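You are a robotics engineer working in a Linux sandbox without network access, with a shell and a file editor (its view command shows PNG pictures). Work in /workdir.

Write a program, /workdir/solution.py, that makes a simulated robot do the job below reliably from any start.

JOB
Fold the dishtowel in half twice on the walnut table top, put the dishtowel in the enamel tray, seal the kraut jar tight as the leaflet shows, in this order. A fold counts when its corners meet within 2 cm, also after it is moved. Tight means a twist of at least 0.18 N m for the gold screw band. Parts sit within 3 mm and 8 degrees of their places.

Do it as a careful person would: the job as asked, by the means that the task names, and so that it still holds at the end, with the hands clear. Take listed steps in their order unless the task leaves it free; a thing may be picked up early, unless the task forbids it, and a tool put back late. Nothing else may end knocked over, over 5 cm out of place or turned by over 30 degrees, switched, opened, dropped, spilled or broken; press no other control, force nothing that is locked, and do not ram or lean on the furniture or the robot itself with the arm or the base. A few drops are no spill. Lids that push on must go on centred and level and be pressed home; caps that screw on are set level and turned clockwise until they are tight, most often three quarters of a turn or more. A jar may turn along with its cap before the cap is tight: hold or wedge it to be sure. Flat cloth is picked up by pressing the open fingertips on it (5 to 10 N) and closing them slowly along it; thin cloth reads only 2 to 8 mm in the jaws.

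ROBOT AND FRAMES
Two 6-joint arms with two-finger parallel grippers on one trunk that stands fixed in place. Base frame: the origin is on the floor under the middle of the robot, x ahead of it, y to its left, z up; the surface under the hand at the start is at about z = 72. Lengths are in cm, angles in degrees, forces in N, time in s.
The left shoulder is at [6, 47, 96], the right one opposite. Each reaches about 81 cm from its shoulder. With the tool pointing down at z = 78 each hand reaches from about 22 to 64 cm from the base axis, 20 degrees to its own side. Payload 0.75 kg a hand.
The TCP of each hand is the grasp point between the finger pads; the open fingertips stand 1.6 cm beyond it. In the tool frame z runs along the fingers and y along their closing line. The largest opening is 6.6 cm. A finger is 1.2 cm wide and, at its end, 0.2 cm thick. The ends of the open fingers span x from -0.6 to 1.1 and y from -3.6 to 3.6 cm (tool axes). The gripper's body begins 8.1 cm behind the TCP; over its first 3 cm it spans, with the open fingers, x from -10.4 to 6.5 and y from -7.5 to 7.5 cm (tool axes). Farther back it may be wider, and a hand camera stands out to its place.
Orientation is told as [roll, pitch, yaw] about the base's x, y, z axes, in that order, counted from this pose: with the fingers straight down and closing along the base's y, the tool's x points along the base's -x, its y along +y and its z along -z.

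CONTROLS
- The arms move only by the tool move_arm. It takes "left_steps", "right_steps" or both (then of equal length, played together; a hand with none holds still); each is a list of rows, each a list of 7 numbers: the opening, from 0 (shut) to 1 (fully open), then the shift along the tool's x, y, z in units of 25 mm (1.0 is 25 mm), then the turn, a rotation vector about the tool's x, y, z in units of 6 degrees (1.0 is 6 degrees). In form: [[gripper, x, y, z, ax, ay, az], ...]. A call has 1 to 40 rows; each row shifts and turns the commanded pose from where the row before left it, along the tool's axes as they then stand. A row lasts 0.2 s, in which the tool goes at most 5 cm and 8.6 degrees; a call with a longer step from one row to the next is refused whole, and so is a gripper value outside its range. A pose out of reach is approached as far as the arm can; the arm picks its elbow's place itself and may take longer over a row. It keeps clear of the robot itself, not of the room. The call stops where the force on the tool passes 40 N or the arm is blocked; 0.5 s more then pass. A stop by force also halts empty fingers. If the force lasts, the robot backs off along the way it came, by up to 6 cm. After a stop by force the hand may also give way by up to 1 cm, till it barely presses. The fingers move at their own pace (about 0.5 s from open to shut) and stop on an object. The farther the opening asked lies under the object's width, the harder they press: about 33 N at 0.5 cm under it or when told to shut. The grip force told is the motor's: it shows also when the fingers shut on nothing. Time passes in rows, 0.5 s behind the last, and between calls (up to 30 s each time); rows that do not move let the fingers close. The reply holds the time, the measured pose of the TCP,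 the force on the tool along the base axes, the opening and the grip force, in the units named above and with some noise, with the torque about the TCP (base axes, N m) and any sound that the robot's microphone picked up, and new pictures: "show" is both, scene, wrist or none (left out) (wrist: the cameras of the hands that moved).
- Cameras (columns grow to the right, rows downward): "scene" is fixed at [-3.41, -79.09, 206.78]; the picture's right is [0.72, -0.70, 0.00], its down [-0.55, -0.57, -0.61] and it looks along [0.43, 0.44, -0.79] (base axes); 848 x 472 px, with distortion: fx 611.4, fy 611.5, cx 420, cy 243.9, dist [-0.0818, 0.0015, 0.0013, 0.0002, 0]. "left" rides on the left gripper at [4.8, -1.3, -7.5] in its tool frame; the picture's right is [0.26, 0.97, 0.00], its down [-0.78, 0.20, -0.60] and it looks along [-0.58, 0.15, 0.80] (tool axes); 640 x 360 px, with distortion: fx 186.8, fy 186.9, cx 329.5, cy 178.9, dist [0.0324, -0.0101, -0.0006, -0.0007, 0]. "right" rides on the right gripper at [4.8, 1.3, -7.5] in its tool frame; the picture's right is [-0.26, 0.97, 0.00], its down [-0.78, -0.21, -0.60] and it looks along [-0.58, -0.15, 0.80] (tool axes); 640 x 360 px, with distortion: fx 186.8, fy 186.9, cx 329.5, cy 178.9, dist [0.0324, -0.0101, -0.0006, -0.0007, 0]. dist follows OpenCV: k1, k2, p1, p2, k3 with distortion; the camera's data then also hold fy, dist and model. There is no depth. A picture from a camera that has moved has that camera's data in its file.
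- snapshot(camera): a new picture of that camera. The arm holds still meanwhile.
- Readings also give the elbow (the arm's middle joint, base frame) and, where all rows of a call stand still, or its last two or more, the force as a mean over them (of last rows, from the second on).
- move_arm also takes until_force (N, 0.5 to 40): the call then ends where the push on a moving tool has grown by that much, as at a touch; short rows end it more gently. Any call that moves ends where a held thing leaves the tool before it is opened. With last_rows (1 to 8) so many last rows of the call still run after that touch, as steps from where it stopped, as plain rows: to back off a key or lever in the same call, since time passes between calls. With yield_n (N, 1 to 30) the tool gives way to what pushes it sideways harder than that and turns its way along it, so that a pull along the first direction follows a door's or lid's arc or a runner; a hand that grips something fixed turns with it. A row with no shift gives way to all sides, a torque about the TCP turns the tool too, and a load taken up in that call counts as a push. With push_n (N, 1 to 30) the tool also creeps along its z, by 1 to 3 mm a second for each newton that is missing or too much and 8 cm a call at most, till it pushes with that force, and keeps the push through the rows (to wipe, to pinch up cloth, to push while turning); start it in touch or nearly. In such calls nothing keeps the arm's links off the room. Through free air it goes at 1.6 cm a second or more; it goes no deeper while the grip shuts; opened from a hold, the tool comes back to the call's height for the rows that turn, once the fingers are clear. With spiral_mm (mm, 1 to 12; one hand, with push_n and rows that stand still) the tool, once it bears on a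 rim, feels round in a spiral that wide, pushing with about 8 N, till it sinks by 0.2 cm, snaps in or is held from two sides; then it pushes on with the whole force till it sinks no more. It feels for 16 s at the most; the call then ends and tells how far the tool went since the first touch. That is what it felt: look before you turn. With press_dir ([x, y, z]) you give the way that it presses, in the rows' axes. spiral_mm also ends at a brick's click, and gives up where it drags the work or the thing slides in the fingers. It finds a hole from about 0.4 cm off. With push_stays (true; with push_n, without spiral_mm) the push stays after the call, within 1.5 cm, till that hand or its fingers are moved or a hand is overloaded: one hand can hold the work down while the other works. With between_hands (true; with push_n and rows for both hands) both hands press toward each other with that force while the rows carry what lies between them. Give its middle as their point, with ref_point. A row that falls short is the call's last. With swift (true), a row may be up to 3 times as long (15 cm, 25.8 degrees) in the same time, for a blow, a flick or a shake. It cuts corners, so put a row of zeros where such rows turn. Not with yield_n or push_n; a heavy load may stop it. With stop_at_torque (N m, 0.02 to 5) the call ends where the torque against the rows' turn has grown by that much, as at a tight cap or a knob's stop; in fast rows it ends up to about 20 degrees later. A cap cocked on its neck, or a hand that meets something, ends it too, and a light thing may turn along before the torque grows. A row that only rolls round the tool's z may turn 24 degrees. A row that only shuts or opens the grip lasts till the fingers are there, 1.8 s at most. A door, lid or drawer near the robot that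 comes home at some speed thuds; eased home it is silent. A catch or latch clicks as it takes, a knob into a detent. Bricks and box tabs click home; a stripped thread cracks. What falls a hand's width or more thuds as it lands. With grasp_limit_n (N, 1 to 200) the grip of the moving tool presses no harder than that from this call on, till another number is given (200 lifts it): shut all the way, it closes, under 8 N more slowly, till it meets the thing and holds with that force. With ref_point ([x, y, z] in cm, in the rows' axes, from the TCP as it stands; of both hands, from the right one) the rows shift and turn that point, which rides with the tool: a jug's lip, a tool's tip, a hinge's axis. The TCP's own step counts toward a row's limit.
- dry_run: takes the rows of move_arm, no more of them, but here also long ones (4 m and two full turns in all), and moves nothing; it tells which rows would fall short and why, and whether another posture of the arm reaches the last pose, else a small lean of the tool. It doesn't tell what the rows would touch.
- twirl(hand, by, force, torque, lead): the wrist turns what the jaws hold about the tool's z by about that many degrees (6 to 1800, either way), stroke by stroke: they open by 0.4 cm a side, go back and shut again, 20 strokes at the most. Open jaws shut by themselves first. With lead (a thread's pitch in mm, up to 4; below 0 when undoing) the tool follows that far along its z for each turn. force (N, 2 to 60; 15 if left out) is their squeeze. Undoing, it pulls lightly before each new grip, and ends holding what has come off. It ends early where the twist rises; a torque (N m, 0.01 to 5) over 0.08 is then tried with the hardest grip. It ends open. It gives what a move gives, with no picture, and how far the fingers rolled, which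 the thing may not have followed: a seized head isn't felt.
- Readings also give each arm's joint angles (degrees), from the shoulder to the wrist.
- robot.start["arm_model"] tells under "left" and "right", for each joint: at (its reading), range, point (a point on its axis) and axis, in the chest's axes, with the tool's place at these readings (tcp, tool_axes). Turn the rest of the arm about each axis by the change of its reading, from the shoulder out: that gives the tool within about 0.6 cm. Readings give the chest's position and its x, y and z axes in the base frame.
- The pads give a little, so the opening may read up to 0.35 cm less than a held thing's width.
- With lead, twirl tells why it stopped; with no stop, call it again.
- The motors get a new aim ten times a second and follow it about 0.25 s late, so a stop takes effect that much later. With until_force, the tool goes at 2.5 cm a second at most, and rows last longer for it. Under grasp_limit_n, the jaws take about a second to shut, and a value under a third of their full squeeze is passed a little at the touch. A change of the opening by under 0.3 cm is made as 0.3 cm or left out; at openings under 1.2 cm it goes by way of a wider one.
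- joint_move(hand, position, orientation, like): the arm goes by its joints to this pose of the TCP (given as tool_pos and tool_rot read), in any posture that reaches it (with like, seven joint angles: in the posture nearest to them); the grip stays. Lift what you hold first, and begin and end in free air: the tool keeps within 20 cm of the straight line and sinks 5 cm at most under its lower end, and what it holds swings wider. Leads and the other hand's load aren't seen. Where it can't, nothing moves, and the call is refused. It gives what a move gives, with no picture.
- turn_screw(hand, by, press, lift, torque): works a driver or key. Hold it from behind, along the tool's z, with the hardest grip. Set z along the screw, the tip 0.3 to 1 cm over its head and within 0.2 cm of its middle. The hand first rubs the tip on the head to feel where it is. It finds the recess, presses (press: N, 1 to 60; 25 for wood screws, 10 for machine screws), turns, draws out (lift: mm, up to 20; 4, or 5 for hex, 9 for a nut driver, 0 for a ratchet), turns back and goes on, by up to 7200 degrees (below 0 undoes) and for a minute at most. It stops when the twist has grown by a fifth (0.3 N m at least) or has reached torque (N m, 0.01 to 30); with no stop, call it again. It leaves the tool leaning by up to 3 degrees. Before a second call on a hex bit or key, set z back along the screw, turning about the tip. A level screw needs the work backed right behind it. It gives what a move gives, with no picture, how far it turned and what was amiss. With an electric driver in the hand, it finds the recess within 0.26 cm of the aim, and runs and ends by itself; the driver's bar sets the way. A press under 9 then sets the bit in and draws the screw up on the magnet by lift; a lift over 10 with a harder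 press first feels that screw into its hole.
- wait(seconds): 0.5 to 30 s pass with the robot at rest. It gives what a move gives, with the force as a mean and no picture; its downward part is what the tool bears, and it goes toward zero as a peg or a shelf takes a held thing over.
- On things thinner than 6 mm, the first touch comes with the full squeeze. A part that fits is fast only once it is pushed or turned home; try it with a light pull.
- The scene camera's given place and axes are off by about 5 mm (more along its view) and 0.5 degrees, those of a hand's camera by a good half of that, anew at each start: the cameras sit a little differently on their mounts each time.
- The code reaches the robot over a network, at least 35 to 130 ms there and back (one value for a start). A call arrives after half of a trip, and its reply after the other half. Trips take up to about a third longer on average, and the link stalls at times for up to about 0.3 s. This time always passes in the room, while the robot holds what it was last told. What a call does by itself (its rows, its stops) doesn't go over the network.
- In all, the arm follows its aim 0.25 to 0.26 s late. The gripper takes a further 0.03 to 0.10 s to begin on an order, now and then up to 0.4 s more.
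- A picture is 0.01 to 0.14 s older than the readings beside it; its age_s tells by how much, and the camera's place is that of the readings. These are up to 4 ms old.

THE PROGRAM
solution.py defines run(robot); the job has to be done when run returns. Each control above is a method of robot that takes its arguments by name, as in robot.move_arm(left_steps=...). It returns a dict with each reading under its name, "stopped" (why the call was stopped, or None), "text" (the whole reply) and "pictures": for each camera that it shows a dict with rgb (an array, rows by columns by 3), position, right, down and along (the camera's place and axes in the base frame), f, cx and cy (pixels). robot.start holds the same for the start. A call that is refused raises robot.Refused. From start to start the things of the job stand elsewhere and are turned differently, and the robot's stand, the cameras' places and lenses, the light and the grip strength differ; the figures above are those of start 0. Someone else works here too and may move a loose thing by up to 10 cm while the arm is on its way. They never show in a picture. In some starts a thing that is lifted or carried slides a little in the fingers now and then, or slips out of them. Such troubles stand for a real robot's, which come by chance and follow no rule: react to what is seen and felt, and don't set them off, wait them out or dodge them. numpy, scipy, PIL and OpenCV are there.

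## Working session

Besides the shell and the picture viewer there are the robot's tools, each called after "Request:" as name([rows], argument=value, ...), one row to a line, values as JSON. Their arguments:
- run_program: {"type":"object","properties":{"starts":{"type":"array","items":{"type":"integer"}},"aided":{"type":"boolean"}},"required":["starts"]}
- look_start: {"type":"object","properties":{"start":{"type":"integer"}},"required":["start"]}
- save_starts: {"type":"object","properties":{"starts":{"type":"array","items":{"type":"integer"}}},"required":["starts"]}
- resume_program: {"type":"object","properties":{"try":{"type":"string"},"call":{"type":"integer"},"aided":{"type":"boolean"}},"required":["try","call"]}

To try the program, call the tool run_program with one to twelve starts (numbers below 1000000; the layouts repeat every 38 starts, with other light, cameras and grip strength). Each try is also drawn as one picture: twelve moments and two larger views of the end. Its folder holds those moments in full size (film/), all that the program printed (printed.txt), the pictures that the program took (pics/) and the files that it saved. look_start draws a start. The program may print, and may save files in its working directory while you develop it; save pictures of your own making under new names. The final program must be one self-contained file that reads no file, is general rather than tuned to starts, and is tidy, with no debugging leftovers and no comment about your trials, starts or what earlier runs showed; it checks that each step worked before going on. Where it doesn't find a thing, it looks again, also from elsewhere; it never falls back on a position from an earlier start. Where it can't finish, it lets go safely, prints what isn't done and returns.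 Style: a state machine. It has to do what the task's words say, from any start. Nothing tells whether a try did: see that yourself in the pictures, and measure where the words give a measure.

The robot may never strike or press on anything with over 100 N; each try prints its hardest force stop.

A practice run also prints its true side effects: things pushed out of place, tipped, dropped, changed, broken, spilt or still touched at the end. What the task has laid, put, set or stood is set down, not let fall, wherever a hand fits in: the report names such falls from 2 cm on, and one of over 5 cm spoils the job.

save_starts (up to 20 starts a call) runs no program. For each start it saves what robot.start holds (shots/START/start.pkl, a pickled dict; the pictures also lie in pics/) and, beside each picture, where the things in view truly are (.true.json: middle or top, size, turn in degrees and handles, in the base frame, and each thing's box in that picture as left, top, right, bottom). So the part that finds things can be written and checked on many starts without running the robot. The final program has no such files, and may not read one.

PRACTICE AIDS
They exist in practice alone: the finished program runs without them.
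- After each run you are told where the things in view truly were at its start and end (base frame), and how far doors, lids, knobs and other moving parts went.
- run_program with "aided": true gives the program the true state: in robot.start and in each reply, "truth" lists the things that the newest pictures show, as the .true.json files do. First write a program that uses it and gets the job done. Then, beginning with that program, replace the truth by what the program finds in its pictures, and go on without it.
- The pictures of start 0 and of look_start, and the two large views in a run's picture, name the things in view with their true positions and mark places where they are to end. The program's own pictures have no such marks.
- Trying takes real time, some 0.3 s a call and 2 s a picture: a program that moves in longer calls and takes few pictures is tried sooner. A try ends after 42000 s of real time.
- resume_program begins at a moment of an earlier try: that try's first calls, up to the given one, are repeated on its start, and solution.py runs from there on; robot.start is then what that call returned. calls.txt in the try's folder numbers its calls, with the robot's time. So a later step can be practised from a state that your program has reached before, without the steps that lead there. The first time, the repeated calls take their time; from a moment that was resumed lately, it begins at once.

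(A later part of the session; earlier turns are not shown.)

Request:
run_program(starts=[3,4,5,14,16,20], aided=true)

```text
start 3: the program ran to its end; ended at 21 s after 4 calls; force stops 0; side effects: kraut towel is still touched; picture: runs/007_start3/film.png
truly, at the start (base frame, cm): dishtowel middle [45.9, -0.1, 72.1], its own corners [[30.7, 20.8, 72.1], [30.7, -19.4, 72.1], [60.5, -20.4, 72.1], [60.4, 19.9, 72.1]], 100% lying open; walnut table top top [59.0, 2.0, 72.0], turned -90.0 degrees; enamel tray top [50.7, -34.0, 72.4], turned -96.0 degrees; kraut jar middle [51.0, 30.5, 77.7], turned 166.0 degrees; stoneware pickle weight middle [61.9, 26.5, 73.0], turned 3.0 degrees; orange jar gasket middle [57.7, 45.5, 74.4], turned -96.0 degrees; white airlock lid middle [37.8, 30.6, 73.0], turned 128.0 degrees; black rubber bung middle [65.6, 43.7, 72.9], turned 84.0 degrees; clear airlock chamber middle [51.9, 51.9, 74.5], turned 129.0 degrees; green airlock bell middle [69.7, 31.0, 73.5], turned -70.0 degrees; gold screw band middle [33.9, 46.8, 72.9], turned -153.0 degrees; red airlock cap middle [29.0, 31.0, 72.8], turned -39.0 degrees; airlock parts board middle [51.7, 46.2, 73.5], turned -96.0 degrees; enamel tray middle [50.7, -34.0, 73.2], turned -96.0 degrees
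truly, at the end (base frame, cm): dishtowel middle [47.2, 1.5, 72.5], its own corners [[32.8, 21.6, 72.1], [33.8, -18.6, 72.1], [63.5, -17.0, 72.1], [56.5, 22.5, 72.1]], 96% lying open; walnut table top top [59.0, 2.0, 72.0], turned -90.0 degrees; kraut jar middle [51.0, 30.5, 77.7], turned 166.0 degrees; stoneware pickle weight middle [61.9, 26.5, 73.0], turned 3.0 degrees; orange jar gasket middle [57.7, 45.5, 74.4], turned -96.0 degrees; white airlock lid middle [37.8, 30.6, 73.0], turned 128.0 degrees; black rubber bung middle [65.6, 43.7, 72.9], turned 84.0 degrees; clear airlock chamber middle [51.9, 51.9, 74.5], turned 129.0 degrees; green airlock bell middle [69.7, 31.0, 73.5], turned -70.0 degrees; gold screw band middle [33.9, 46.8, 72.9], turned -153.0 degrees; red airlock cap middle [29.0, 31.0, 72.8], turned -39.0 degrees; enamel tray middle [50.7, -34.0, 73.2], turned -96.0 degrees; airlock parts board middle [51.7, 46.2, 73.5], turned -96.0 degrees; kraut jar leaflet middle [77.6, 4.2, 85.3], turned -92.0 degrees

start 4: the program ran to its end; ended at 50 s after 17 calls; force stops 1, the hardest at 53 N; side effects: none; picture: runs/007_start4/film.png
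truly, at the start (base frame, cm): dishtowel middle [45.9, -0.1, 72.1], its own corners [[30.7, 20.8, 72.1], [30.7, -19.4, 72.1], [60.5, -20.4, 72.1], [60.4, 19.9, 72.1]], 100% lying open; walnut table top top [59.0, 2.0, 72.0], turned -90.0 degrees; enamel tray top [53.2, -38.2, 72.4], turned -89.0 degrees; kraut jar middle [56.6, 25.5, 77.7], turned -81.0 degrees; stoneware pickle weight middle [52.5, 33.8, 73.0], turned -3.0 degrees; orange jar gasket middle [54.8, 43.5, 74.4], turned -103.0 degrees; white airlock lid middle [45.5, 31.3, 73.0], turned -146.0 degrees; black rubber bung middle [62.1, 48.4, 72.9], turned -80.0 degrees; clear airlock chamber middle [25.9, 31.7, 74.5], turned 35.0 degrees; green airlock bell middle [66.7, 26.1, 73.5], turned 24.0 degrees; gold screw band middle [35.3, 25.6, 72.9], turned -27.0 degrees; red airlock cap middle [34.6, 40.8, 72.8], turned 49.0 degrees; airlock parts board middle [49.0, 44.8, 73.5], turned -103.0 degrees
truly, at the end (base frame, cm): dishtowel middle [37.6, -4.6, 72.8], its own corners [[38.0, 11.6, 72.1], [43.6, -10.4, 72.1], [45.4, -8.9, 72.1], [43.8, 6.1, 72.1]], 31% lying open; walnut table top top [59.0, 2.0, 72.0], turned -90.0 degrees; enamel tray top [53.2, -38.2, 72.4], turned -89.0 degrees; kraut jar middle [56.6, 25.5, 77.7], turned -81.0 degrees; stoneware pickle weight middle [52.5, 33.8, 73.0], turned -3.0 degrees; orange jar gasket middle [54.8, 43.5, 74.4], turned -103.0 degrees; white airlock lid middle [45.5, 31.3, 73.0], turned -146.0 degrees; black rubber bung middle [62.1, 48.4, 72.9], turned -80.0 degrees; clear airlock chamber middle [25.9, 31.7, 74.5], turned 35.0 degrees; green airlock bell middle [66.7, 26.1, 73.5], turned 24.0 degrees; gold screw band middle [35.3, 25.6, 72.9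], turned -27.0 degrees; red airlock cap middle [34.6, 40.8, 72.8], turned 49.0 degrees; enamel tray middle [53.2, -38.2, 73.2], turned -89.0 degrees; airlock parts board middle [49.0, 44.8, 73.5], turned -103.0 degrees; kraut jar leaflet middle [78.2, -3.0, 85.3], turned -98.0 degrees

start 5: the program ran to its end; ended at 17 s after 4 calls; force stops 0; side effects: none; picture: runs/007_start5/film.png
truly, at the start (base frame, cm): dishtowel middle [44.2, -0.2, 72.1], its own corners [[28.0, 20.0, 72.1], [29.8, -20.1, 72.1], [59.5, -19.8, 72.1], [57.7, 20.4, 72.1]], 100% lying open; walnut table top top [59.0, 2.0, 72.0], turned -90.0 degrees; kraut jar middle [52.9, 33.0, 77.7], turned -90.0 degrees; stoneware pickle weight middle [45.3, 54.7, 73.0], turned -55.0 degrees; orange jar gasket middle [56.5, 43.0, 74.4], turned -90.0 degrees; white airlock lid middle [66.5, 47.4, 73.0], turned -114.0 degrees; black rubber bung middle [51.9, 49.0, 72.9], turned -23.0 degrees; clear airlock chamber middle [37.5, 26.7, 74.5], turned 41.0 degrees; green airlock bell middle [72.1, 30.7, 73.5], turned 37.0 degrees; gold screw band middle [28.6, 36.0, 72.9], turned 167.0 degrees; red airlock cap middle [40.9, 24.5, 72.8], turned 122.0 degrees; airlock parts board middle [50.5, 43.0, 73.5], turned -90.0 degrees; kraut jar leaflet middle [75.6, -0.2, 85.3], turned -83.0 degrees
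truly, at the end (base frame, cm): dishtowel middle [44.0, -0.2, 72.1], its own corners [[31.8, 22.0, 72.1], [26.8, -17.5, 72.1], [55.5, -22.1, 72.1], [60.6, 17.9, 72.1]], 100% lying open; kraut jar middle [52.9, 33.0, 77.7], turned -90.0 degrees; stoneware pickle weight middle [45.3, 54.7, 73.0], turned -55.0 degrees; orange jar gasket middle [56.5, 43.0, 74.4], turned -90.0 degrees; white airlock lid middle [66.5, 47.4, 73.0], turned -114.0 degrees; black rubber bung middle [51.9, 49.0, 72.9], turned -23.0 degrees; clear airlock chamber middle [37.5, 26.7, 74.5], turned 41.0 degrees; green airlock bell middle [72.1, 30.7, 73.5], turned 37.0 degrees; gold screw band middle [28.6, 36.0, 72.9], turned 167.0 degrees; red airlock cap middle [40.9, 24.5, 72.8], turned 122.0 degrees; enamel tray middle [56.0, -38.0, 73.2], turned -95.0 degrees; airlock parts board middle [50.5, 43.0, 73.5], turned -90.0 degrees; kraut jar leaflet middle [75.6, -0.2, 85.3], turned -83.0 degrees

start 14: the program ran to its end; ended at 15 s after 4 calls; force stops 0; side effects: none; picture: runs/007_start14/film.png
truly, at the start (base frame, cm): dishtowel middle [47.4, -1.5, 72.1], its own corners [[32.1, 19.4, 72.1], [32.1, -20.8, 72.1], [61.8, -21.8, 72.1], [61.8, 18.4, 72.1]], 100% lying open; walnut table top top [59.0, 2.0, 72.0], turned -90.0 degrees; enamel tray top [54.0, -38.2, 72.4], turned -117.0 degrees; kraut jar middle [50.1, 29.1, 77.7], turned -71.0 degrees; stoneware pickle weight middle [67.7, 33.8, 73.0], turned -110.0 degrees; orange jar gasket middle [56.5, 43.0, 74.4], turned -90.0 degrees; white airlock lid middle [60.8, 32.5, 73.0], turned 98.0 degrees; black rubber bung middle [62.9, 40.4, 72.9], turned -159.0 degrees; clear airlock chamber middle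 [26.3, 29.6, 74.5], turned 118.0 degrees; green airlock bell middle [36.7, 33.7, 73.5], turned 156.0 degrees; gold screw band middle [55.5, 55.7, 72.9], turned -122.0 degrees; red airlock cap middle [37.7, 24.5, 72.8], turned -49.0 degrees; airlock parts board middle [50.5, 43.0, 73.5], turned -90.0 degrees
truly, at the end (base frame, cm): dishtowel middle [49.6, -1.7, 72.1], its own corners [[34.6, 19.2, 72.1], [34.5, -20.9, 72.1], [64.0, -22.0, 72.1], [64.0, 18.3, 72.1]], 100% lying open; walnut table top top [59.0, 2.0, 72.0], turned -90.0 degrees; enamel tray top [54.0, -38.2, 72.4], turned -117.0 degrees; kraut jar middle [50.1, 29.1, 77.7], turned -71.0 degrees; stoneware pickle weight middle [67.7, 33.8, 73.0], turned -110.0 degrees; orange jar gasket middle [56.5, 43.0, 74.4], turned -90.0 degrees; white airlock lid middle [60.8, 32.5, 73.0], turned 98.0 degrees; black rubber bung middle [62.9, 40.4, 72.9], turned -159.0 degrees; clear airlock chamber middle [26.3, 29.6, 74.5], turned 118.0 degrees; green airlock bell middle [36.7, 33.7, 73.5], turned 156.0 degrees; gold screw band middle [55.5, 55.7, 72.9], turned -122.0 degrees; red airlock cap middle [37.7, 24.5, 72.8], turned -49.0 degrees; enamel tray middle [54.0, -38.2, 73.2], turned -117.0 degrees; airlock parts board middle [50.5, 43.0, 73.5], turned -90.0 degrees; kraut jar leaflet middle [79.4, 4.9, 85.3], turned -91.0 degrees

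start 16: the program ran to its end; ended at 15 s after 4 calls; force stops 0; side effects: kraut towel is still touched; picture: runs/007_start16/film.png
truly, at the start (base frame, cm): dishtowel middle [48.6, -1.4, 72.1], its own corners [[33.5, 19.6, 72.1], [33.3, -20.6, 72.1], [63.0, -21.8, 72.1], [63.2, 18.4, 72.1]], 100% lying open; walnut table top top [59.0, 2.0, 72.0], turned -90.0 degrees; kraut jar middle [54.8, 28.0, 77.7], turned -73.0 degrees; stoneware pickle weight middle [74.6, 43.8, 73.0], turned -116.0 degrees; orange jar gasket middle [56.0, 46.6, 74.4], turned -85.0 degrees; white airlock lid middle [41.5, 28.5, 73.0], turned -85.0 degrees; black rubber bung middle [46.1, 35.2, 72.9], turned 38.0 degrees; clear airlock chamber middle [27.8, 33.4, 74.5], turned -16.0 degrees; green airlock bell middle [38.4, 38.4, 73.5], turned -69.0 degrees; gold screw band middle [31.5, 25.1, 72.9], turned 18.0 degrees; red airlock cap middle [32.8, 40.6, 72.8], turned 152.0 degrees; airlock parts board middle [50.0, 46.1, 73.5], turned -85.0 degrees
truly, at the end (base frame, cm): dishtowel middle [49.9, 0.1, 72.4], its own corners [[35.7, 20.1, 72.1], [36.6, -20.1, 72.1], [66.2, -18.3, 72.1], [59.7, 21.5, 72.1]], 97% lying open; kraut jar middle [54.8, 28.0, 77.7], turned -73.0 degrees; stoneware pickle weight middle [74.6, 43.8, 73.0], turned -116.0 degrees; orange jar gasket middle [56.0, 46.6, 74.4], turned -85.0 degrees; white airlock lid middle [41.5, 28.5, 73.0], turned -85.0 degrees; black rubber bung middle [46.1, 35.2, 72.9], turned 38.0 degrees; clear airlock chamber middle [27.8, 33.4, 74.5], turned -16.0 degrees; green airlock bell middle [38.4, 38.4, 73.5], turned -69.0 degrees; gold screw band middle [31.5, 25.1, 72.9], turned 18.0 degrees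; red airlock cap middle [32.8, 40.6, 72.8], turned 152.0 degrees; enamel tray middle [54.6, -38.8, 73.2], turned -118.0 degrees; airlock parts board middle [50.0, 46.1, 73.5], turned -85.0 degrees; kraut jar leaflet middle [79.0, 5.8, 85.3], turned -97.0 degrees

start 20: the program ran to its end; ended at 12 s after 4 calls; force stops 0; side effects: none; picture: runs/007_start20/film.png
truly, at the start (base frame, cm): dishtowel middle [45.9, 4.9, 72.1], its own corners [[30.7, 25.8, 72.1], [30.7, -14.4, 72.1], [60.5, -15.4, 72.1], [60.4, 24.9, 72.1]], 100% lying open; walnut table top top [59.0, 7.0, 72.0], turned -90.0 degrees; enamel tray top [45.9, -32.4, 72.4], turned -106.0 degrees; kraut jar middle [59.3, 31.0, 77.7], turned -170.0 degrees; stoneware pickle weight middle [44.7, 38.5, 73.0], turned 80.0 degrees; orange jar gasket middle [56.5, 52.2, 74.4], turned -81.0 degrees; white airlock lid middle [45.5, 30.6, 73.0], turned -162.0 degrees; black rubber bung middle [66.3, 49.0, 72.9], turned -157.0 degrees; clear airlock chamber middle [47.7, 53.7, 75.5], turned -105.0 degrees; green airlock bell middle [52.8, 42.5, 73.5], turned -118.0 degrees; gold screw band middle [32.0, 38.6, 72.9], turned -81.0 degrees; red airlock cap middle [34.1, 49.6, 72.8], turned 153.0 degrees; airlock parts board middle [50.6, 51.3, 73.5], turned -81.0 degrees; enamel tray middle [45.9, -32.4, 73.2], turned -106.0 degrees
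truly, at the end (base frame, cm): dishtowel middle [45.8, 4.7, 72.1], its own corners [[29.4, 24.3, 72.1], [32.4, -15.8, 72.1], [61.6, -14.2, 72.1], [58.3, 25.9, 72.1]], 100% lying open; enamel tray top [45.9, -32.4, 72.4], turned -106.0 degrees; kraut jar middle [59.3, 31.0, 77.7], turned -170.0 degrees; stoneware pickle weight middle [44.7, 38.5, 73.0], turned 80.0 degrees; orange jar gasket middle [56.5, 52.2, 74.4], turned -81.0 degrees; white airlock lid middle [45.5, 30.6, 73.0], turned -162.0 degrees; black rubber bung middle [66.3, 49.0, 72.9], turned -157.0 degrees; clear airlock chamber middle [47.7, 53.7, 75.5], turned -105.0 degrees; green airlock bell middle [52.8, 42.5, 73.5], turned -118.0 degrees; gold screw band middle [32.0, 38.6, 72.9], turned -81.0 degrees; red airlock cap middle [34.1, 49.6, 72.8], turned 153.0 degrees; enamel tray middle [45.9, -32.4, 73.2], turned -106.0 degrees; airlock parts board middle [50.6, 51.3, 73.5], turned -81.0 degrees; kraut jar leaflet middle [75.5, 20.9, 85.3], turned -90.0 degrees
```

```bash
cd /workdir/runs; for s in 3 4 5 14 16 20; do echo $s; grep -A1 -E '^(lift|high|end)' 007_start$s/log.txt | grep -v '^--' | sed 's/Fz[-0-9.]* //g; s/stop=None//' | paste - - | cut -c1-260; done
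```

```text
3
lift t=21.4 l:[44.59, 19.53, 77.25] w0.22 r:[44.79, -18.88, 77.59] w0.0 	      [[32.8, 21.6, 72.1], [33.8, -18.6, 72.1], [63.5, -17.0, 72.1], [56.5, 22.5, 72.1]] top 76.9
4
lift t=17.9 l:[44.67, 18.97, 77.52] w0.19 r:[44.69, -18.44, 77.31] w0.25 	      [[33.1, 20.9, 72.1], [33.2, -19.3, 72.1], [56.1, -20.6, 72.1], [55.9, 19.6, 72.1]] top 77.6
high t=20.2 l:[48.3, 18.78, 88.08] w0.19 r:[48.18, -18.27, 87.79] w0.25 	      [[47.2, 21.0, 73.7], [47.1, -19.1, 73.3], [48.6, -20.6, 73.4], [48.6, 19.3, 73.4]] top 88.2
end1 t=27.0 l:[31.55, 19.13, 89.86] w3.31 r:[31.51, -18.72, 89.9] w3.34 	      [[44.3, 20.7, 72.1], [44.4, -19.5, 72.1], [44.8, -21.0, 72.1], [45.2, 19.2, 72.3]] top 73.8
lift t=40.0 l:[29.95, 29.91, 96.08] w6.59 r:[37.25, -1.12, 76.43] w0.21 	      [[43.7, 19.9, 72.1], [44.6, -17.3, 72.1], [44.9, -18.6, 72.2], [45.1, 16.9, 72.2]] top 76.8
high t=42.2 l:[29.94, 29.93, 96.08] w6.59 r:[37.86, 2.62, 88.11] w0.21 	      [[43.2, 15.0, 72.1], [42.6, -7.1, 72.1], [44.3, -5.5, 72.1], [44.2, 11.0, 72.1]] top 88.2
end2 t=49.6 l:[29.95, 29.98, 96.12] w6.59 r:[37.13, -14.07, 89.62] w4.01 	      [[38.0, 11.6, 72.1], [43.6, -10.4, 72.1], [45.4, -8.9, 72.1], [43.8, 6.1, 72.1]] top 75.3
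5
lift t=16.9 l:[42.26, 17.8, 77.5] w0.0 r:[43.94, -17.47, 77.3] w0.0 	      [[31.8, 22.0, 72.1], [26.8, -17.5, 72.1], [55.5, -22.1, 72.1], [60.6, 17.9, 72.1]] top 72.2
14
lift t=14.8 l:[46.16, 16.51, 77.18] w0.0 r:[45.95, -19.04, 77.04] w0.0 	      [[34.6, 19.2, 72.1], [34.5, -20.9, 72.1], [64.0, -22.0, 72.1], [64.0, 18.3, 72.1]] top 72.2
16
lift t=15.4 l:[47.57, 18.22, 76.69] w0.19 r:[47.21, -20.34, 76.86] w0.0 	      [[35.7, 20.1, 72.1], [36.6, -20.1, 72.1], [66.2, -18.3, 72.1], [59.7, 21.5, 72.1]] top 76.3
20
lift t=11.6 l:[44.74, 24.56, 77.54] w0.0 r:[44.91, -14.11, 77.07] w0.0 	      [[29.4, 24.3, 72.1], [32.4, -15.8, 72.1], [61.6, -14.2, 72.1], [58.3, 25.9, 72.1]] top 72.9
```

```bash
cd /workdir; cat dev/xlib.py; cat dev/e5.py; ls runs/007_start*/ | head -40
```

```text
import numpy as np, pickle, os, time
from scipy.spatial.transform import Rotation as Rot
R0=np.diag([-1.,1.,-1.])
def rpy2R(r): return Rot.from_euler('xyz',r,degrees=True).as_matrix()@R0
def R2rpy(R): return Rot.from_matrix(R@R0).as_euler('xyz',degrees=True)
START=int(os.getcwd().split("start")[-1].split("_")[0]) if "start" in os.getcwd() else -1
class X:
    verbose=False
    def __init__(s,robot):
        s.r=robot; s.last=robot.start; s.log=[('start',{},robot.start)]
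        s.grip={h:min(1.,robot.start[h+'_gripper_width']/6.6) for h in('left','right')}
        s.cmd={h:s.pose(h) for h in('left','right')}
    def pose(s,h): return np.array(s.last[h+'_tool_pos'],float),rpy2R(s.last[h+'_tool_rot'])
    def call(s,name,**k):
        t=time.time()
        r=getattr(s.r,name)(**k); r["cmd"]=dict(s.cmd); r["rt"]=time.time()-t; s.log.append((name,k,r))
        if 'left_tool_pos' in r: s.last=r
        s.dt=time.time()-t
        return r
    def rows(s,h,p,R,g=None,v=4.,w=8.,n=None):
        p0,Ra=s.cmd[h]; g=s.grip[h] if g is None else g
        rv=Rot.from_matrix(Ra.T@R).as_rotvec()
        if n is None: n=int(max(1,np.ceil(np.linalg.norm(p-p0)/v),np.ceil(np.degrees(np.linalg.norm(rv))/w)))
        out=[];Rc=Ra
        for i in range(n):
            out.append([float(g)]+(Rc.T@(p-p0)/n/2.5).tolist()+(np.degrees(rv)/n/6).tolist())
            Rc=Rc@Rot.from_rotvec(rv/n).as_matrix()
        s.cmd[h]=(np.array(p,float),R); s.grip[h]=g
        return out
    def go(s,h,p,rpy,g=None,v=4.,w=8.,hold=0,**k):
        R=rpy2R(rpy) if np.ndim(rpy)==1 else rpy
        rows=s.rows(h,np.array(p,float),R,g,v,w)+[[s.grip[h],0,0,0,0,0,0]]*hold
        while rows:
            r=s.call('move_arm',**{h+'_steps':rows[:40]},**k); rows=rows[40:]
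        if s.verbose: print(h,'cmd',np.round(p,2),np.round(R2rpy(R),1),'got',r[h+'_tool_pos'],r[h+'_tool_rot'],'F',r[h+'_wrist_force'],'w',r[h+'_gripper_width'],r['stopped'],'t',r['time_s'],'rt %.1f'%s.dt)
        return r
    def save(s): pickle.dump(s.log,open('log.pkl','wb'))
def lookR(h,along,up=(0,0,1),roll=None):
    pass
SH={'left':np.array([6,47,96.]),'right':np.array([6,-47,96.])}
def reach(h,p,R): return np.linalg.norm(np.array(p)-19.97*R[:,2]-SH[h])
def radial(h,p,tilt=0,spin=0):
    a=np.degrees(np.arctan2(p[1]-SH[h][1],p[0]-SH[h][0]))
    return rpy2R([0,-tilt,a])@Rot.from_euler('z',spin,degrees=True).as_matrix()
def truth(r): return {t['name']:t for t in r['truth']}
def both(x,L=None,Rr=None,v=3.,w=8.,hold=0,**k):
    """L,Rr: lists of (p,R,g) waypoints"""
    P={h:q for h,q in(('left',L),('right',Rr)) if q}
    rows={h:[] for h in P}
    for i in range(len(next(iter(P.values())))):
        n=1
        for h,q in P.items():
            p0,Ra=x.cmd[h]; p,R,g=q[i]
            n=max(n,np.ceil(np.linalg.norm(p-p0)/v),np.ceil(np.degrees(Rot.from_matrix(Ra.T@R).magnitude())/w))
        for h,q in P.items():
            p,R,g=q[i]; rows[h]+=x.rows(h,np.array(p,float),R,g,n=int(n))
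    for h in P: rows[h]+=[[x.grip[h],0,0,0,0,0,0]]*hold
    n=len(next(iter(rows.values()))); show=k.pop('show',None)
    for i in range(0,n,40):
        kk=dict(k)
        if show and i+40>=n: kk['show']=show
        r=x.call('move_arm',**{h+'_steps':rows[h][i:i+40] for h in P},**kk)
    return r
def resync(x,*hs):
    for h in hs: x.cmd[h]=x.pose(h)
LOG=open('log.txt','w') if START>=0 else None
def say(x,tag,r=None):
    r=r or x.last; T=truth(r) if 'truth' in r else {}
    s=f"{tag} t={r['time_s']} "+' '.join(f"{h[0]}:{r[h+'_tool_pos']} Fz{r[h+'_wrist_force'][2]} w{r[h+'_gripper_width']}" for h in('left','right'))+f" stop={r['stopped']}"
    if 'dishtowel' in T: s+=f"\n      {T['dishtowel'].get('own_corners')} top {T['dishtowel'].get('top_z')}"
    print(s,file=LOG,flush=True)
up=lambda p,z:np.array([p[0],p[1],z])
def pinch(x,hs,op,F,n=6):
    rows=[[op,0,0,0,0,0,0]]*6
    x.call('move_arm',**{h+'_steps':rows for h in hs},push_n=F); say(x,'press')
    rows=[[g,0.004*(-1)**i,0,0,0,0,0] for i,g in enumerate(np.linspace(op,0,n+1)[1:].tolist()+[0,0])]
    x.call('move_arm',**{h+'_steps':rows for h in hs},push_n=F,show='wrist'); say(x,'pinch')
    for h in hs: x.grip[h]=0
    resync(x,*hs)
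def run(robot):
    x=X(robot); T=truth(robot.start)
    C=np.array(T['dishtowel']['own_corners']); C=C[np.argsort(-C[:,1])]
    ml=C[:2].mean(0); mr=C[2:].mean(0)
    op,iny,F,dirx,off2={3:(1.,1.5,7,-1,0),4:(.8,1.5,7,-1,0),5:(1.,3,7,1,0),14:(.8,3.,5,1,3),16:(1.,1.5,10,-1,3),20:(.6,1.5,7,-1,-3)}[START]
    try:
        Rl=rpy2R([0,0,-90]); Rr=rpy2R([0,0,90])
        pl=ml+[0,-iny,0]; pr=mr+[0,iny,0]
        both(x,[(up(pl,90),Rl,op),(up(pl,74.5),Rl,op)],[(up(pr,90),Rr,op),(up(pr,74.5),Rr,op)],v=4); say(x,'above')
        pinch(x,('left','right'),op,F,10)
        both(x,[(up(pl,80),Rl,0)],[(up(pr,80),Rr,0)],v=1.5,show='scene'); say(x,'lift')
        if min(x.last[h+'_gripper_width'] for h in SH)<.1: return
        x0=40-dirx*9; pl[0]=x0; pr[0]=x0
        both(x,[(up(pl,91),Rl,0)],[(up(pr,91),Rr,0)],v=1.5,show='scene'); say(x,'high')
        def path(t,R): return [(up(t+[dx*dirx,0,0],z),R,0) for dx,z in((5,86),(12,79),(17,74.3))]
        both(x,path(pl,Rl),path(pr,Rr),v=1.5,show='both'); say(x,'laid')
        tl=x.cmd['left'][0];tr=x.cmd['right'][0]
        both(x,[(up(tl,74.5),Rl,.5)],[(up(tr,74.5),Rr,.5)],hold=1); say(x,'open')
        both(x,[(up(tl,92),Rl,.5)],[(up(tr,92),Rr,.5)],v=3,show='both'); say(x,'end1')
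        C=np.array(truth(x.last)['dishtowel']['own_corners']); m=np.array(truth(x.last)['dishtowel']['centre']); m[1]=C[:,1].mean(); m[0]+=off2*dirx
        R=rpy2R([0,0,0])
        both(x,[(np.array([30,30,97.]),Rl,1)],[(up(m,88),R,op)],v=4)
        both(x,None,[(up(m,74.8),R,op)],v=4)
        pinch(x,('right',),op,F,10)
        both(x,None,[(up(m,80),R,0)],v=1.5,show='scene'); say(x,'lift')
        if x.last['right_gripper_width']<.1: return
        both(x,None,[(up(m+[0,5,0],96),R,0)],v=1.5,show='scene'); say(x,'high')
        both(x,None,[(up(m+[0,dy,0],z),R,0) for dy,z in((0,91),(-10,81),(-17,74.6))],v=1.5,show='both'); say(x,'laid')
        t=x.cmd['right'][0]
        both(x,None,[(up(t,74.8),R,.6)],hold=1)
        both(x,None,[(up(t,92),R,.6)],v=3,show='both'); say(x,'end2')
    finally: x.save()
runs/007_start14/:
calls.txt
film
film.png
log.pkl
log.txt
pics
printed.txt
solution.py

runs/007_start16/:
calls.txt
film
film.png
log.pkl
log.txt
pics
printed.txt
solution.py

runs/007_start20/:
calls.txt
film
film.png
log.pkl
log.txt
pics
printed.txt
solution.py

runs/007_start3/:
calls.txt
film
film.png
log.pkl
log.txt
pics
printed.txt
solution.py
```

```bash
cd /workdir; cat dev/kin.py dev/vis0.py dev/mont.py; cat dev/geo.py
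```

```text
import numpy as np
from scipy.spatial.transform import Rotation as Rot
IDX=[0,1,3,4,5,6]
class Kin:
    def __init__(s,m):
        s.at=np.array(m['at'])[IDX]; s.pt=np.array(m['point'])[IDX]+[0,0,96]; s.ax=np.array(m['axis'])[IDX]
        s.ax/=np.linalg.norm(s.ax,axis=1)[:,None]
        s.p=np.array(m['tcp'])+[0,0,96]; s.R=Rot.from_matrix(np.array(m['tool_axes']).T).as_matrix()
    def fk(s,q):
        R=np.eye(3);t=np.zeros(3);A=[];P=[]
        for a,c,d in zip(s.ax,s.pt,np.radians(q-s.at)):
            A.append(R@a);P.append(R@c+t)
            Q=Rot.from_rotvec(a*d).as_matrix(); t=t+R@(c-Q@c); R=R@Q
        p=R@s.p+t;A=np.array(A)
        return p,R@s.R,np.vstack([np.cross(A,p-np.array(P)).T,A.T])
    def ik(s,p,R,q):
        q=np.array(q,float)
        for i in range(30):
            p1,R1,J=s.fk(q); e=np.r_[p-p1,Rot.from_matrix(R@R1.T).as_rotvec()]
            d=np.degrees(np.linalg.solve(J,e)); q+=d*min(1,15/max(1e-9,abs(d).max()))
            if abs(d).max()<1e-4: break
        return q
import numpy as np, cv2
from scipy.spatial.transform import Rotation as Rot
Z=np.array([0,0,1.])
def unit(v): return v/np.linalg.norm(v,axis=-1,keepdims=True)
def rotv(v): return Rot.from_rotvec(v).as_matrix()
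class View:
    def __init__(s,pic):
        s.rgb=pic['rgb']; s.img=s.rgb.astype(np.float32)
        s.eye=np.array(pic['position'],float)
        s.axes=Rot.from_matrix(np.array([pic['right'],pic['down'],pic['along']]).T).as_matrix()
        s.K=np.array([[pic['f'],0,pic['cx']],[0,pic.get('fy',pic['f']),pic['cy']],[0,0,1.]]); s.dist=np.array(pic.get('dist',np.zeros(5)),float)
    def project(s,X):
        c=(X-s.eye)@s.axes; d=np.maximum(c[...,2],1e-3); x=c[...,0]/d;y=c[...,1]/d
        k1,k2,p1,p2,k3=s.dist; r=np.minimum(x*x+y*y,4.5); g=1+r*(k1+r*(k2+r*k3))
        return np.stack([s.K[0,0]*(x*g+2*p1*x*y+p2*(r+2*x*x))+s.K[0,2],s.K[1,1]*(y*g+p1*(r+2*y*y)+2*p2*x*y)+s.K[1,2]],-1)
    def rays(s,uv):
        uv=np.asarray(uv,float)
        n=cv2.undistortPointsIter(uv.reshape(-1,1,2),s.K,s.dist,None,None,(3,20,1e-6)).reshape(uv.shape)
        return np.concatenate([n,np.ones(uv.shape[:-1]+(1,))],-1)@s.axes.T
    def on_plane(s,uv,z):
        d=s.rays(uv); return s.eye+d*((z-s.eye[2])/d[...,2:])
    def sample(s,uv):
        uv=uv.astype(np.float32); sh=uv.shape[:-1]; uv=uv.reshape(sh[0],-1,2)
        return cv2.remap(s.img,uv[...,0],uv[...,1],cv2.INTER_LINEAR,borderMode=cv2.BORDER_REPLICATE).reshape(sh+(3,))
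def basis(a):
    u=unit(np.cross(a,[1.,0,0] if abs(a[0])<.8 else [0,1.,0])); return u,np.cross(a,u)
def hidden(X,eye,rings,o,a,eps=.03):
    d=eye-X; d=unit(d); P=X+d*eps*3-o
    h=P@a; dh=d@a; dh=np.where(abs(dh)<1e-6,1e-6,dh); Pr=P-h[:,None]*a; dr=d-dh[:,None]*a
    tm=-(Pr*dr).sum(1)/np.maximum((dr*dr).sum(1),1e-9)
    out=np.zeros(len(X),bool)
    rad=lambda t:np.linalg.norm(Pr+t[:,None]*dr,axis=1)
    for ri,ro,z0,z1 in rings:
        ta=(z0+eps-h)/dh;tb=(z1-eps-h)/dh; t0=np.maximum(np.minimum(ta,tb),0);t1=np.maximum(ta,tb)
        out|=(t1>t0)&(rad(np.clip(tm,t0,t1))<ro-eps)&(np.maximum(rad(t0),rad(t1))>ri+eps)
    return out
def edge_search(v,X,T,reach,thr=6.):
    uv=v.project(X); t=unit(v.project(X+.01*T)-uv); n=np.stack([-t[:,1],t[:,0]],1)
    s=np.arange(-reach-1,reach+1.01,.5)
    P=uv[:,None,None]+s[None,:,None,None]*n[:,None,None]+np.array([-1.2,0,1.2])[None,None,:,None]*t[:,None,None]
    c=v.sample(P).mean(2); g=np.linalg.norm(c[:,2:]-c[:,:-2],axis=2); s=s[1:-1]
    pk=(g[:,1:-1]>=g[:,2:])&(g[:,1:-1]>g[:,:-2])
    sc=pk*np.sqrt(g[:,1:-1])*np.exp(-.5*(s[1:-1]/reach)**2); i=sc.argmax(1)+1; k=np.arange(len(X))
    a,b,c2=g[k,i-1],g[k,i],g[k,i+1]
    off=s[i]+.25*(a-c2)/np.minimum(a-2*b+c2,-1e-6)
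    H,W=v.img.shape[:2]
    ok=(sc.max(1)>0)&(b>thr)&(uv[:,0]>3)&(uv[:,0]<W-4)&(uv[:,1]>3)&(uv[:,1]<H-4)
    return uv+np.clip(off,-reach,reach)[:,None]*n,n,ok*np.minimum(b/30,1)
import cv2,numpy as np,sys,glob
def mont(files,out,cols=2,scale=1.0,crop=None,flip=True,label=True):
    ims=[]
    for f in files:
        i=cv2.imread(f) if isinstance(f,str) else f
        if flip and not (isinstance(f,str) and 'scene' in f): i=i[::-1,::-1]
        if crop: i=i[crop[1]:crop[3],crop[0]:crop[2]]
        i=cv2.resize(np.ascontiguousarray(i),None,fx=scale,fy=scale,interpolation=cv2.INTER_CUBIC if scale>1 else cv2.INTER_AREA)
        if label and isinstance(f,str): cv2.putText(i,f.split('/')[-1][:-4],(3,14),0,.5,(0,255,255),1)
        ims.append(i)
    H=max(i.shape[0] for i in ims);W=max(i.shape[1] for i in ims)
    ims=[cv2.copyMakeBorder(i,0,H-i.shape[0],0,W-i.shape[1],0) for i in ims]
    while len(ims)%cols: ims.append(np.zeros_like(ims[0]))
    cv2.imwrite(out,np.vstack([np.hstack(ims[i:i+cols]) for i in range(0,len(ims),cols)]))
# calibrate profiles on close-ups
import pickle,sys,glob
from vis0 import *
from scipy.optimize import least_squares
from mont import mont
NAMES=dict(weight='stoneware pickle weight',gasket='orange jar gasket',lid='white airlock lid',bung='black rubber bung',chamber='clear airlock chamber',bell='green airlock bell',band='gold screw band',cap='red airlock cap',jar='kraut jar')
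# rings as functions of parameters
MOD=dict(
 weight=(dict(z1=.8,rk=.5),lambda p:[(0,1.78,0,p['z1']),(0,p['rk'],p['z1'],1.98)]),
 gasket=(dict(ri=2.1),lambda p:[(p['ri'],2.55,0,.4)]),
 lid=(dict(z0=.5,z1=.9,rb=1.15,rh=.67,rp=1.8),lambda p:[(p['rh'],p['rp'],0,p['z0']),(p['rh'],2.55,p['z0'],p['z1']),(p['rh'],p['rb'],p['z1'],2.0)]),
 bung=(dict(rs=.62,z1=1.0,rh=.4),lambda p:[(p['rh'],p['rs'],0,p['z1']),(p['rh'],1.1,p['z1'],1.9)]),
 chamber=(dict(rs=.35,z1=1.3,z2=1.6,ri=1.35,rt=.4,zt=4.4),lambda p:[(0,p['rs'],0,p['z1']),(0,1.6,p['z1'],p['z2']),(p['ri'],1.6,p['z2'],5.1),(0,p['rt'],p['z2'],p['zt'])]),
 bell=(dict(r=.95),lambda p:[(0,p['r'],0,3.05)]),
 band=(dict(ri=1.7,r=2.85),lambda p:[(2.6,p['r'],0,1.7),(p['ri'],p['r'],1.7,1.9)]),
 cap=(dict(r=1.9),lambda p:[(0,p['r'],0,1.58)]),
 jar=(dict(zs=11.2,rl=2.05,ri=1.9,zn=9.8,zb=8.0),lambda p:[(0,4.1,0.3,p['zb']),(p['ri'],2.55,p['zn'],p['zs']),(p['ri'],p['rl'],p['zs'],11.5)]),
)
def samples(rings,o,a,eye,clear=False):
    S=[];th=np.linspace(0,2*np.pi,60,endpoint=False)
    for k,(ri,ro,z0,z1) in enumerate(rings):
        for j,r in((0,ri),(1,ro)):
            if r==0: continue
            for m,z in((2,z0),(3,z1)):
                if any(i!=k and q[j]==r and z in q[2:] for i,q in enumerate(rings)): continue
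                S+=[(k,j,0,m,t) for t in th[::1 if r>1 else 2]]
        n=max(1,int((z1-z0)/.2))
        S+=[(k,1,sg,0,(i+.5)/n) for sg in(1,-1) for i in range(n)]
    return np.array(S)
def points(S,rings,o,a,eye):
    rg=np.array(rings,float); k=S[:,0].astype(int); r=rg[k,S[:,1].astype(int)]; limb=S[:,2]!=0
    z=np.where(limb,rg[k,2]+S[:,4]*(rg[k,3]-rg[k,2]),rg[k,S[:,3].astype(int)])
    e=eye-o; e=e-(e@a)*a; D=np.linalg.norm(e); u=e/D; w=np.cross(a,u)
    t=np.where(limb,S[:,2]*np.arccos(np.minimum(r/D,1)),S[:,4])
    X=o+z[:,None]*a+r[:,None]*(np.cos(t)[:,None]*u+np.sin(t)[:,None]*w)
    T=np.where(limb[:,None],a,-np.sin(t)[:,None]*u+np.cos(t)[:,None]*w)
    return X,T,~(limb&(r>=D))
def align(v,rings,o,a,clear,span=1.6):
    S=samples(rings,o,a,v.eye); X,T,ok=points(S,rings,o,a,v.eye); ok&=~hidden(X,v.eye,rings,o,a); X=X[ok];T=T[ok]
    g=cv2.GaussianBlur(v.img,(0,0),1.); gx=cv2.Sobel(g,-1,1,0)/8;gy=cv2.Sobel(g,-1,0,1)/8
    best=(-1,)
    ray=unit(o-v.eye); u,w=basis(ray)
    for dd in(-1,-.5,0,.5,1):
        Xs=X+dd*ray; uv=v.project(Xs); t=unit(v.project(Xs+.01*T)-uv); n=np.stack([-t[:,1],t[:,0]],1)
        m=np.arange(-24,25); iu=np.clip(np.round(uv[:,0,None,None]+m[None,None,:]).astype(int),0,639); iv=np.clip(np.round(uv[:,1,None,None]+m[None,:,None]).astype(int),0,359)
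        sc=np.minimum(np.linalg.norm(gx[iv,iu]*n[:,0,None,None,None]+gy[iv,iu]*n[:,1,None,None,None],axis=-1),15).mean(0)
        j,i=np.unravel_index(sc.argmax(),sc.shape)
        if sc.max()>best[0]: best=(sc.max(),dd,m[i],m[j])
    c=o+a*rings[-1][3]*.7+best[1]*ray; r=unit(v.rays(v.project(c)+best[2:]))
    return o+(v.eye+r*np.linalg.norm(c-v.eye)-c)+best[1]*ray
if __name__=='__main__':
    tiles=[]
    order=['weight','gasket','lid','bung','chamber','bell','band','cap','jar']
    D={n:[] for n in order}
    for run in['004_start3','004_start1']:
        L=pickle.load(open(f'../runs/{run}/log.pkl','rb')); T={t['name']:t for t in L[0][2]['truth']}
        pics=[r['pictures']['left'] for n,k,r in L[1:] if r.get('pictures')]
        for i,pic in enumerate(pics):
            n=order[i//2]; t=T[NAMES[n]]; a=Z;o=np.array(t['centre'][:2]+[t['foot_top_z'][0]])
            if t['tilt']==180: a=-Z;o[2]=t['foot_top_z'][1]
            elif t['tilt']: continue
            D[n].append([View(pic),o,a,o.copy(),a.copy()])
    for n in order:
        p0,f=MOD[n]; p=dict(p0); keys=list(p); clear=n in('jar','chamber')
        for d in D[n]: d[1]=align(d[0],f(p),d[1],d[2],clear)
        for reach in(3,2.5,2,1.5,1.5):
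            C=[]
            for v,o,a,_,_ in D[n]:
                rg=f(p);S=samples(rg,o,a,v.eye);X,T,ok=points(S,rg,o,a,v.eye)
                if n!='chamber': ok&=~hidden(X,v.eye,rg,o,a)
                e,nn,w=edge_search(v,X,T,reach); C.append((S,e,nn,w*ok))
            def res(x):
                q=dict(zip(keys,x)); out=[(x[:len(keys)]-[p0[k] for k in keys])*1.]
                for i,((v,o,a,o0,a0),(S,e,nn,w)) in enumerate(zip(D[n],C)):
                    y=x[len(keys)+5*i:][:5]; a2=unit(a+[y[3],y[4],0]); X=points(S,f(q),o+y[:3],a2,v.eye)[0]
                    out+=[((v.project(X)-e)*nn).sum(1)*w,(a2-a0)*10]
                return np.concatenate(out)
            r=least_squares(res,np.r_[[p[k] for k in keys],np.zeros(5*len(D[n]))],loss='cauchy',f_scale=.4)
            p=dict(zip(keys,r.x))
            for i,d in enumerate(D[n]):
                y=r.x[len(keys)+5*i:][:5]; d[1]=d[1]+y[:3]; d[2]=unit(d[2]+[y[3],y[4],0])
        print(n,{k:round(float(x),3) for k,x in p.items()})
        for (v,o,a,o0,a0),(S,e,nn,w) in zip(D[n],C):
            print('    ',np.round(o-o0,2),np.round(np.degrees(a-a0)[:2],1))
            X=points(S,f(p),o,a,v.eye)[0]; uv=v.project(X[w>0]); c=(uv.min(0)+uv.max(0))/2; s=(uv.max(0)-uv.min(0)).max()*1.2; k=300/s
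            M=np.array([[-k,0,150+k*c[0]],[0,-k,150+k*c[1]]]); im=cv2.warpAffine(v.rgb[...,::-1].copy(),M,(300,300),flags=cv2.INTER_CUBIC)
            for q in uv@M[:,:2].T+M[:,2]: cv2.circle(im,tuple(np.round(q).astype(int)),1,(255,0,255),-1)
            tiles.append(im)
    mont(tiles,'../v/a.png',6,1,flip=False)
```

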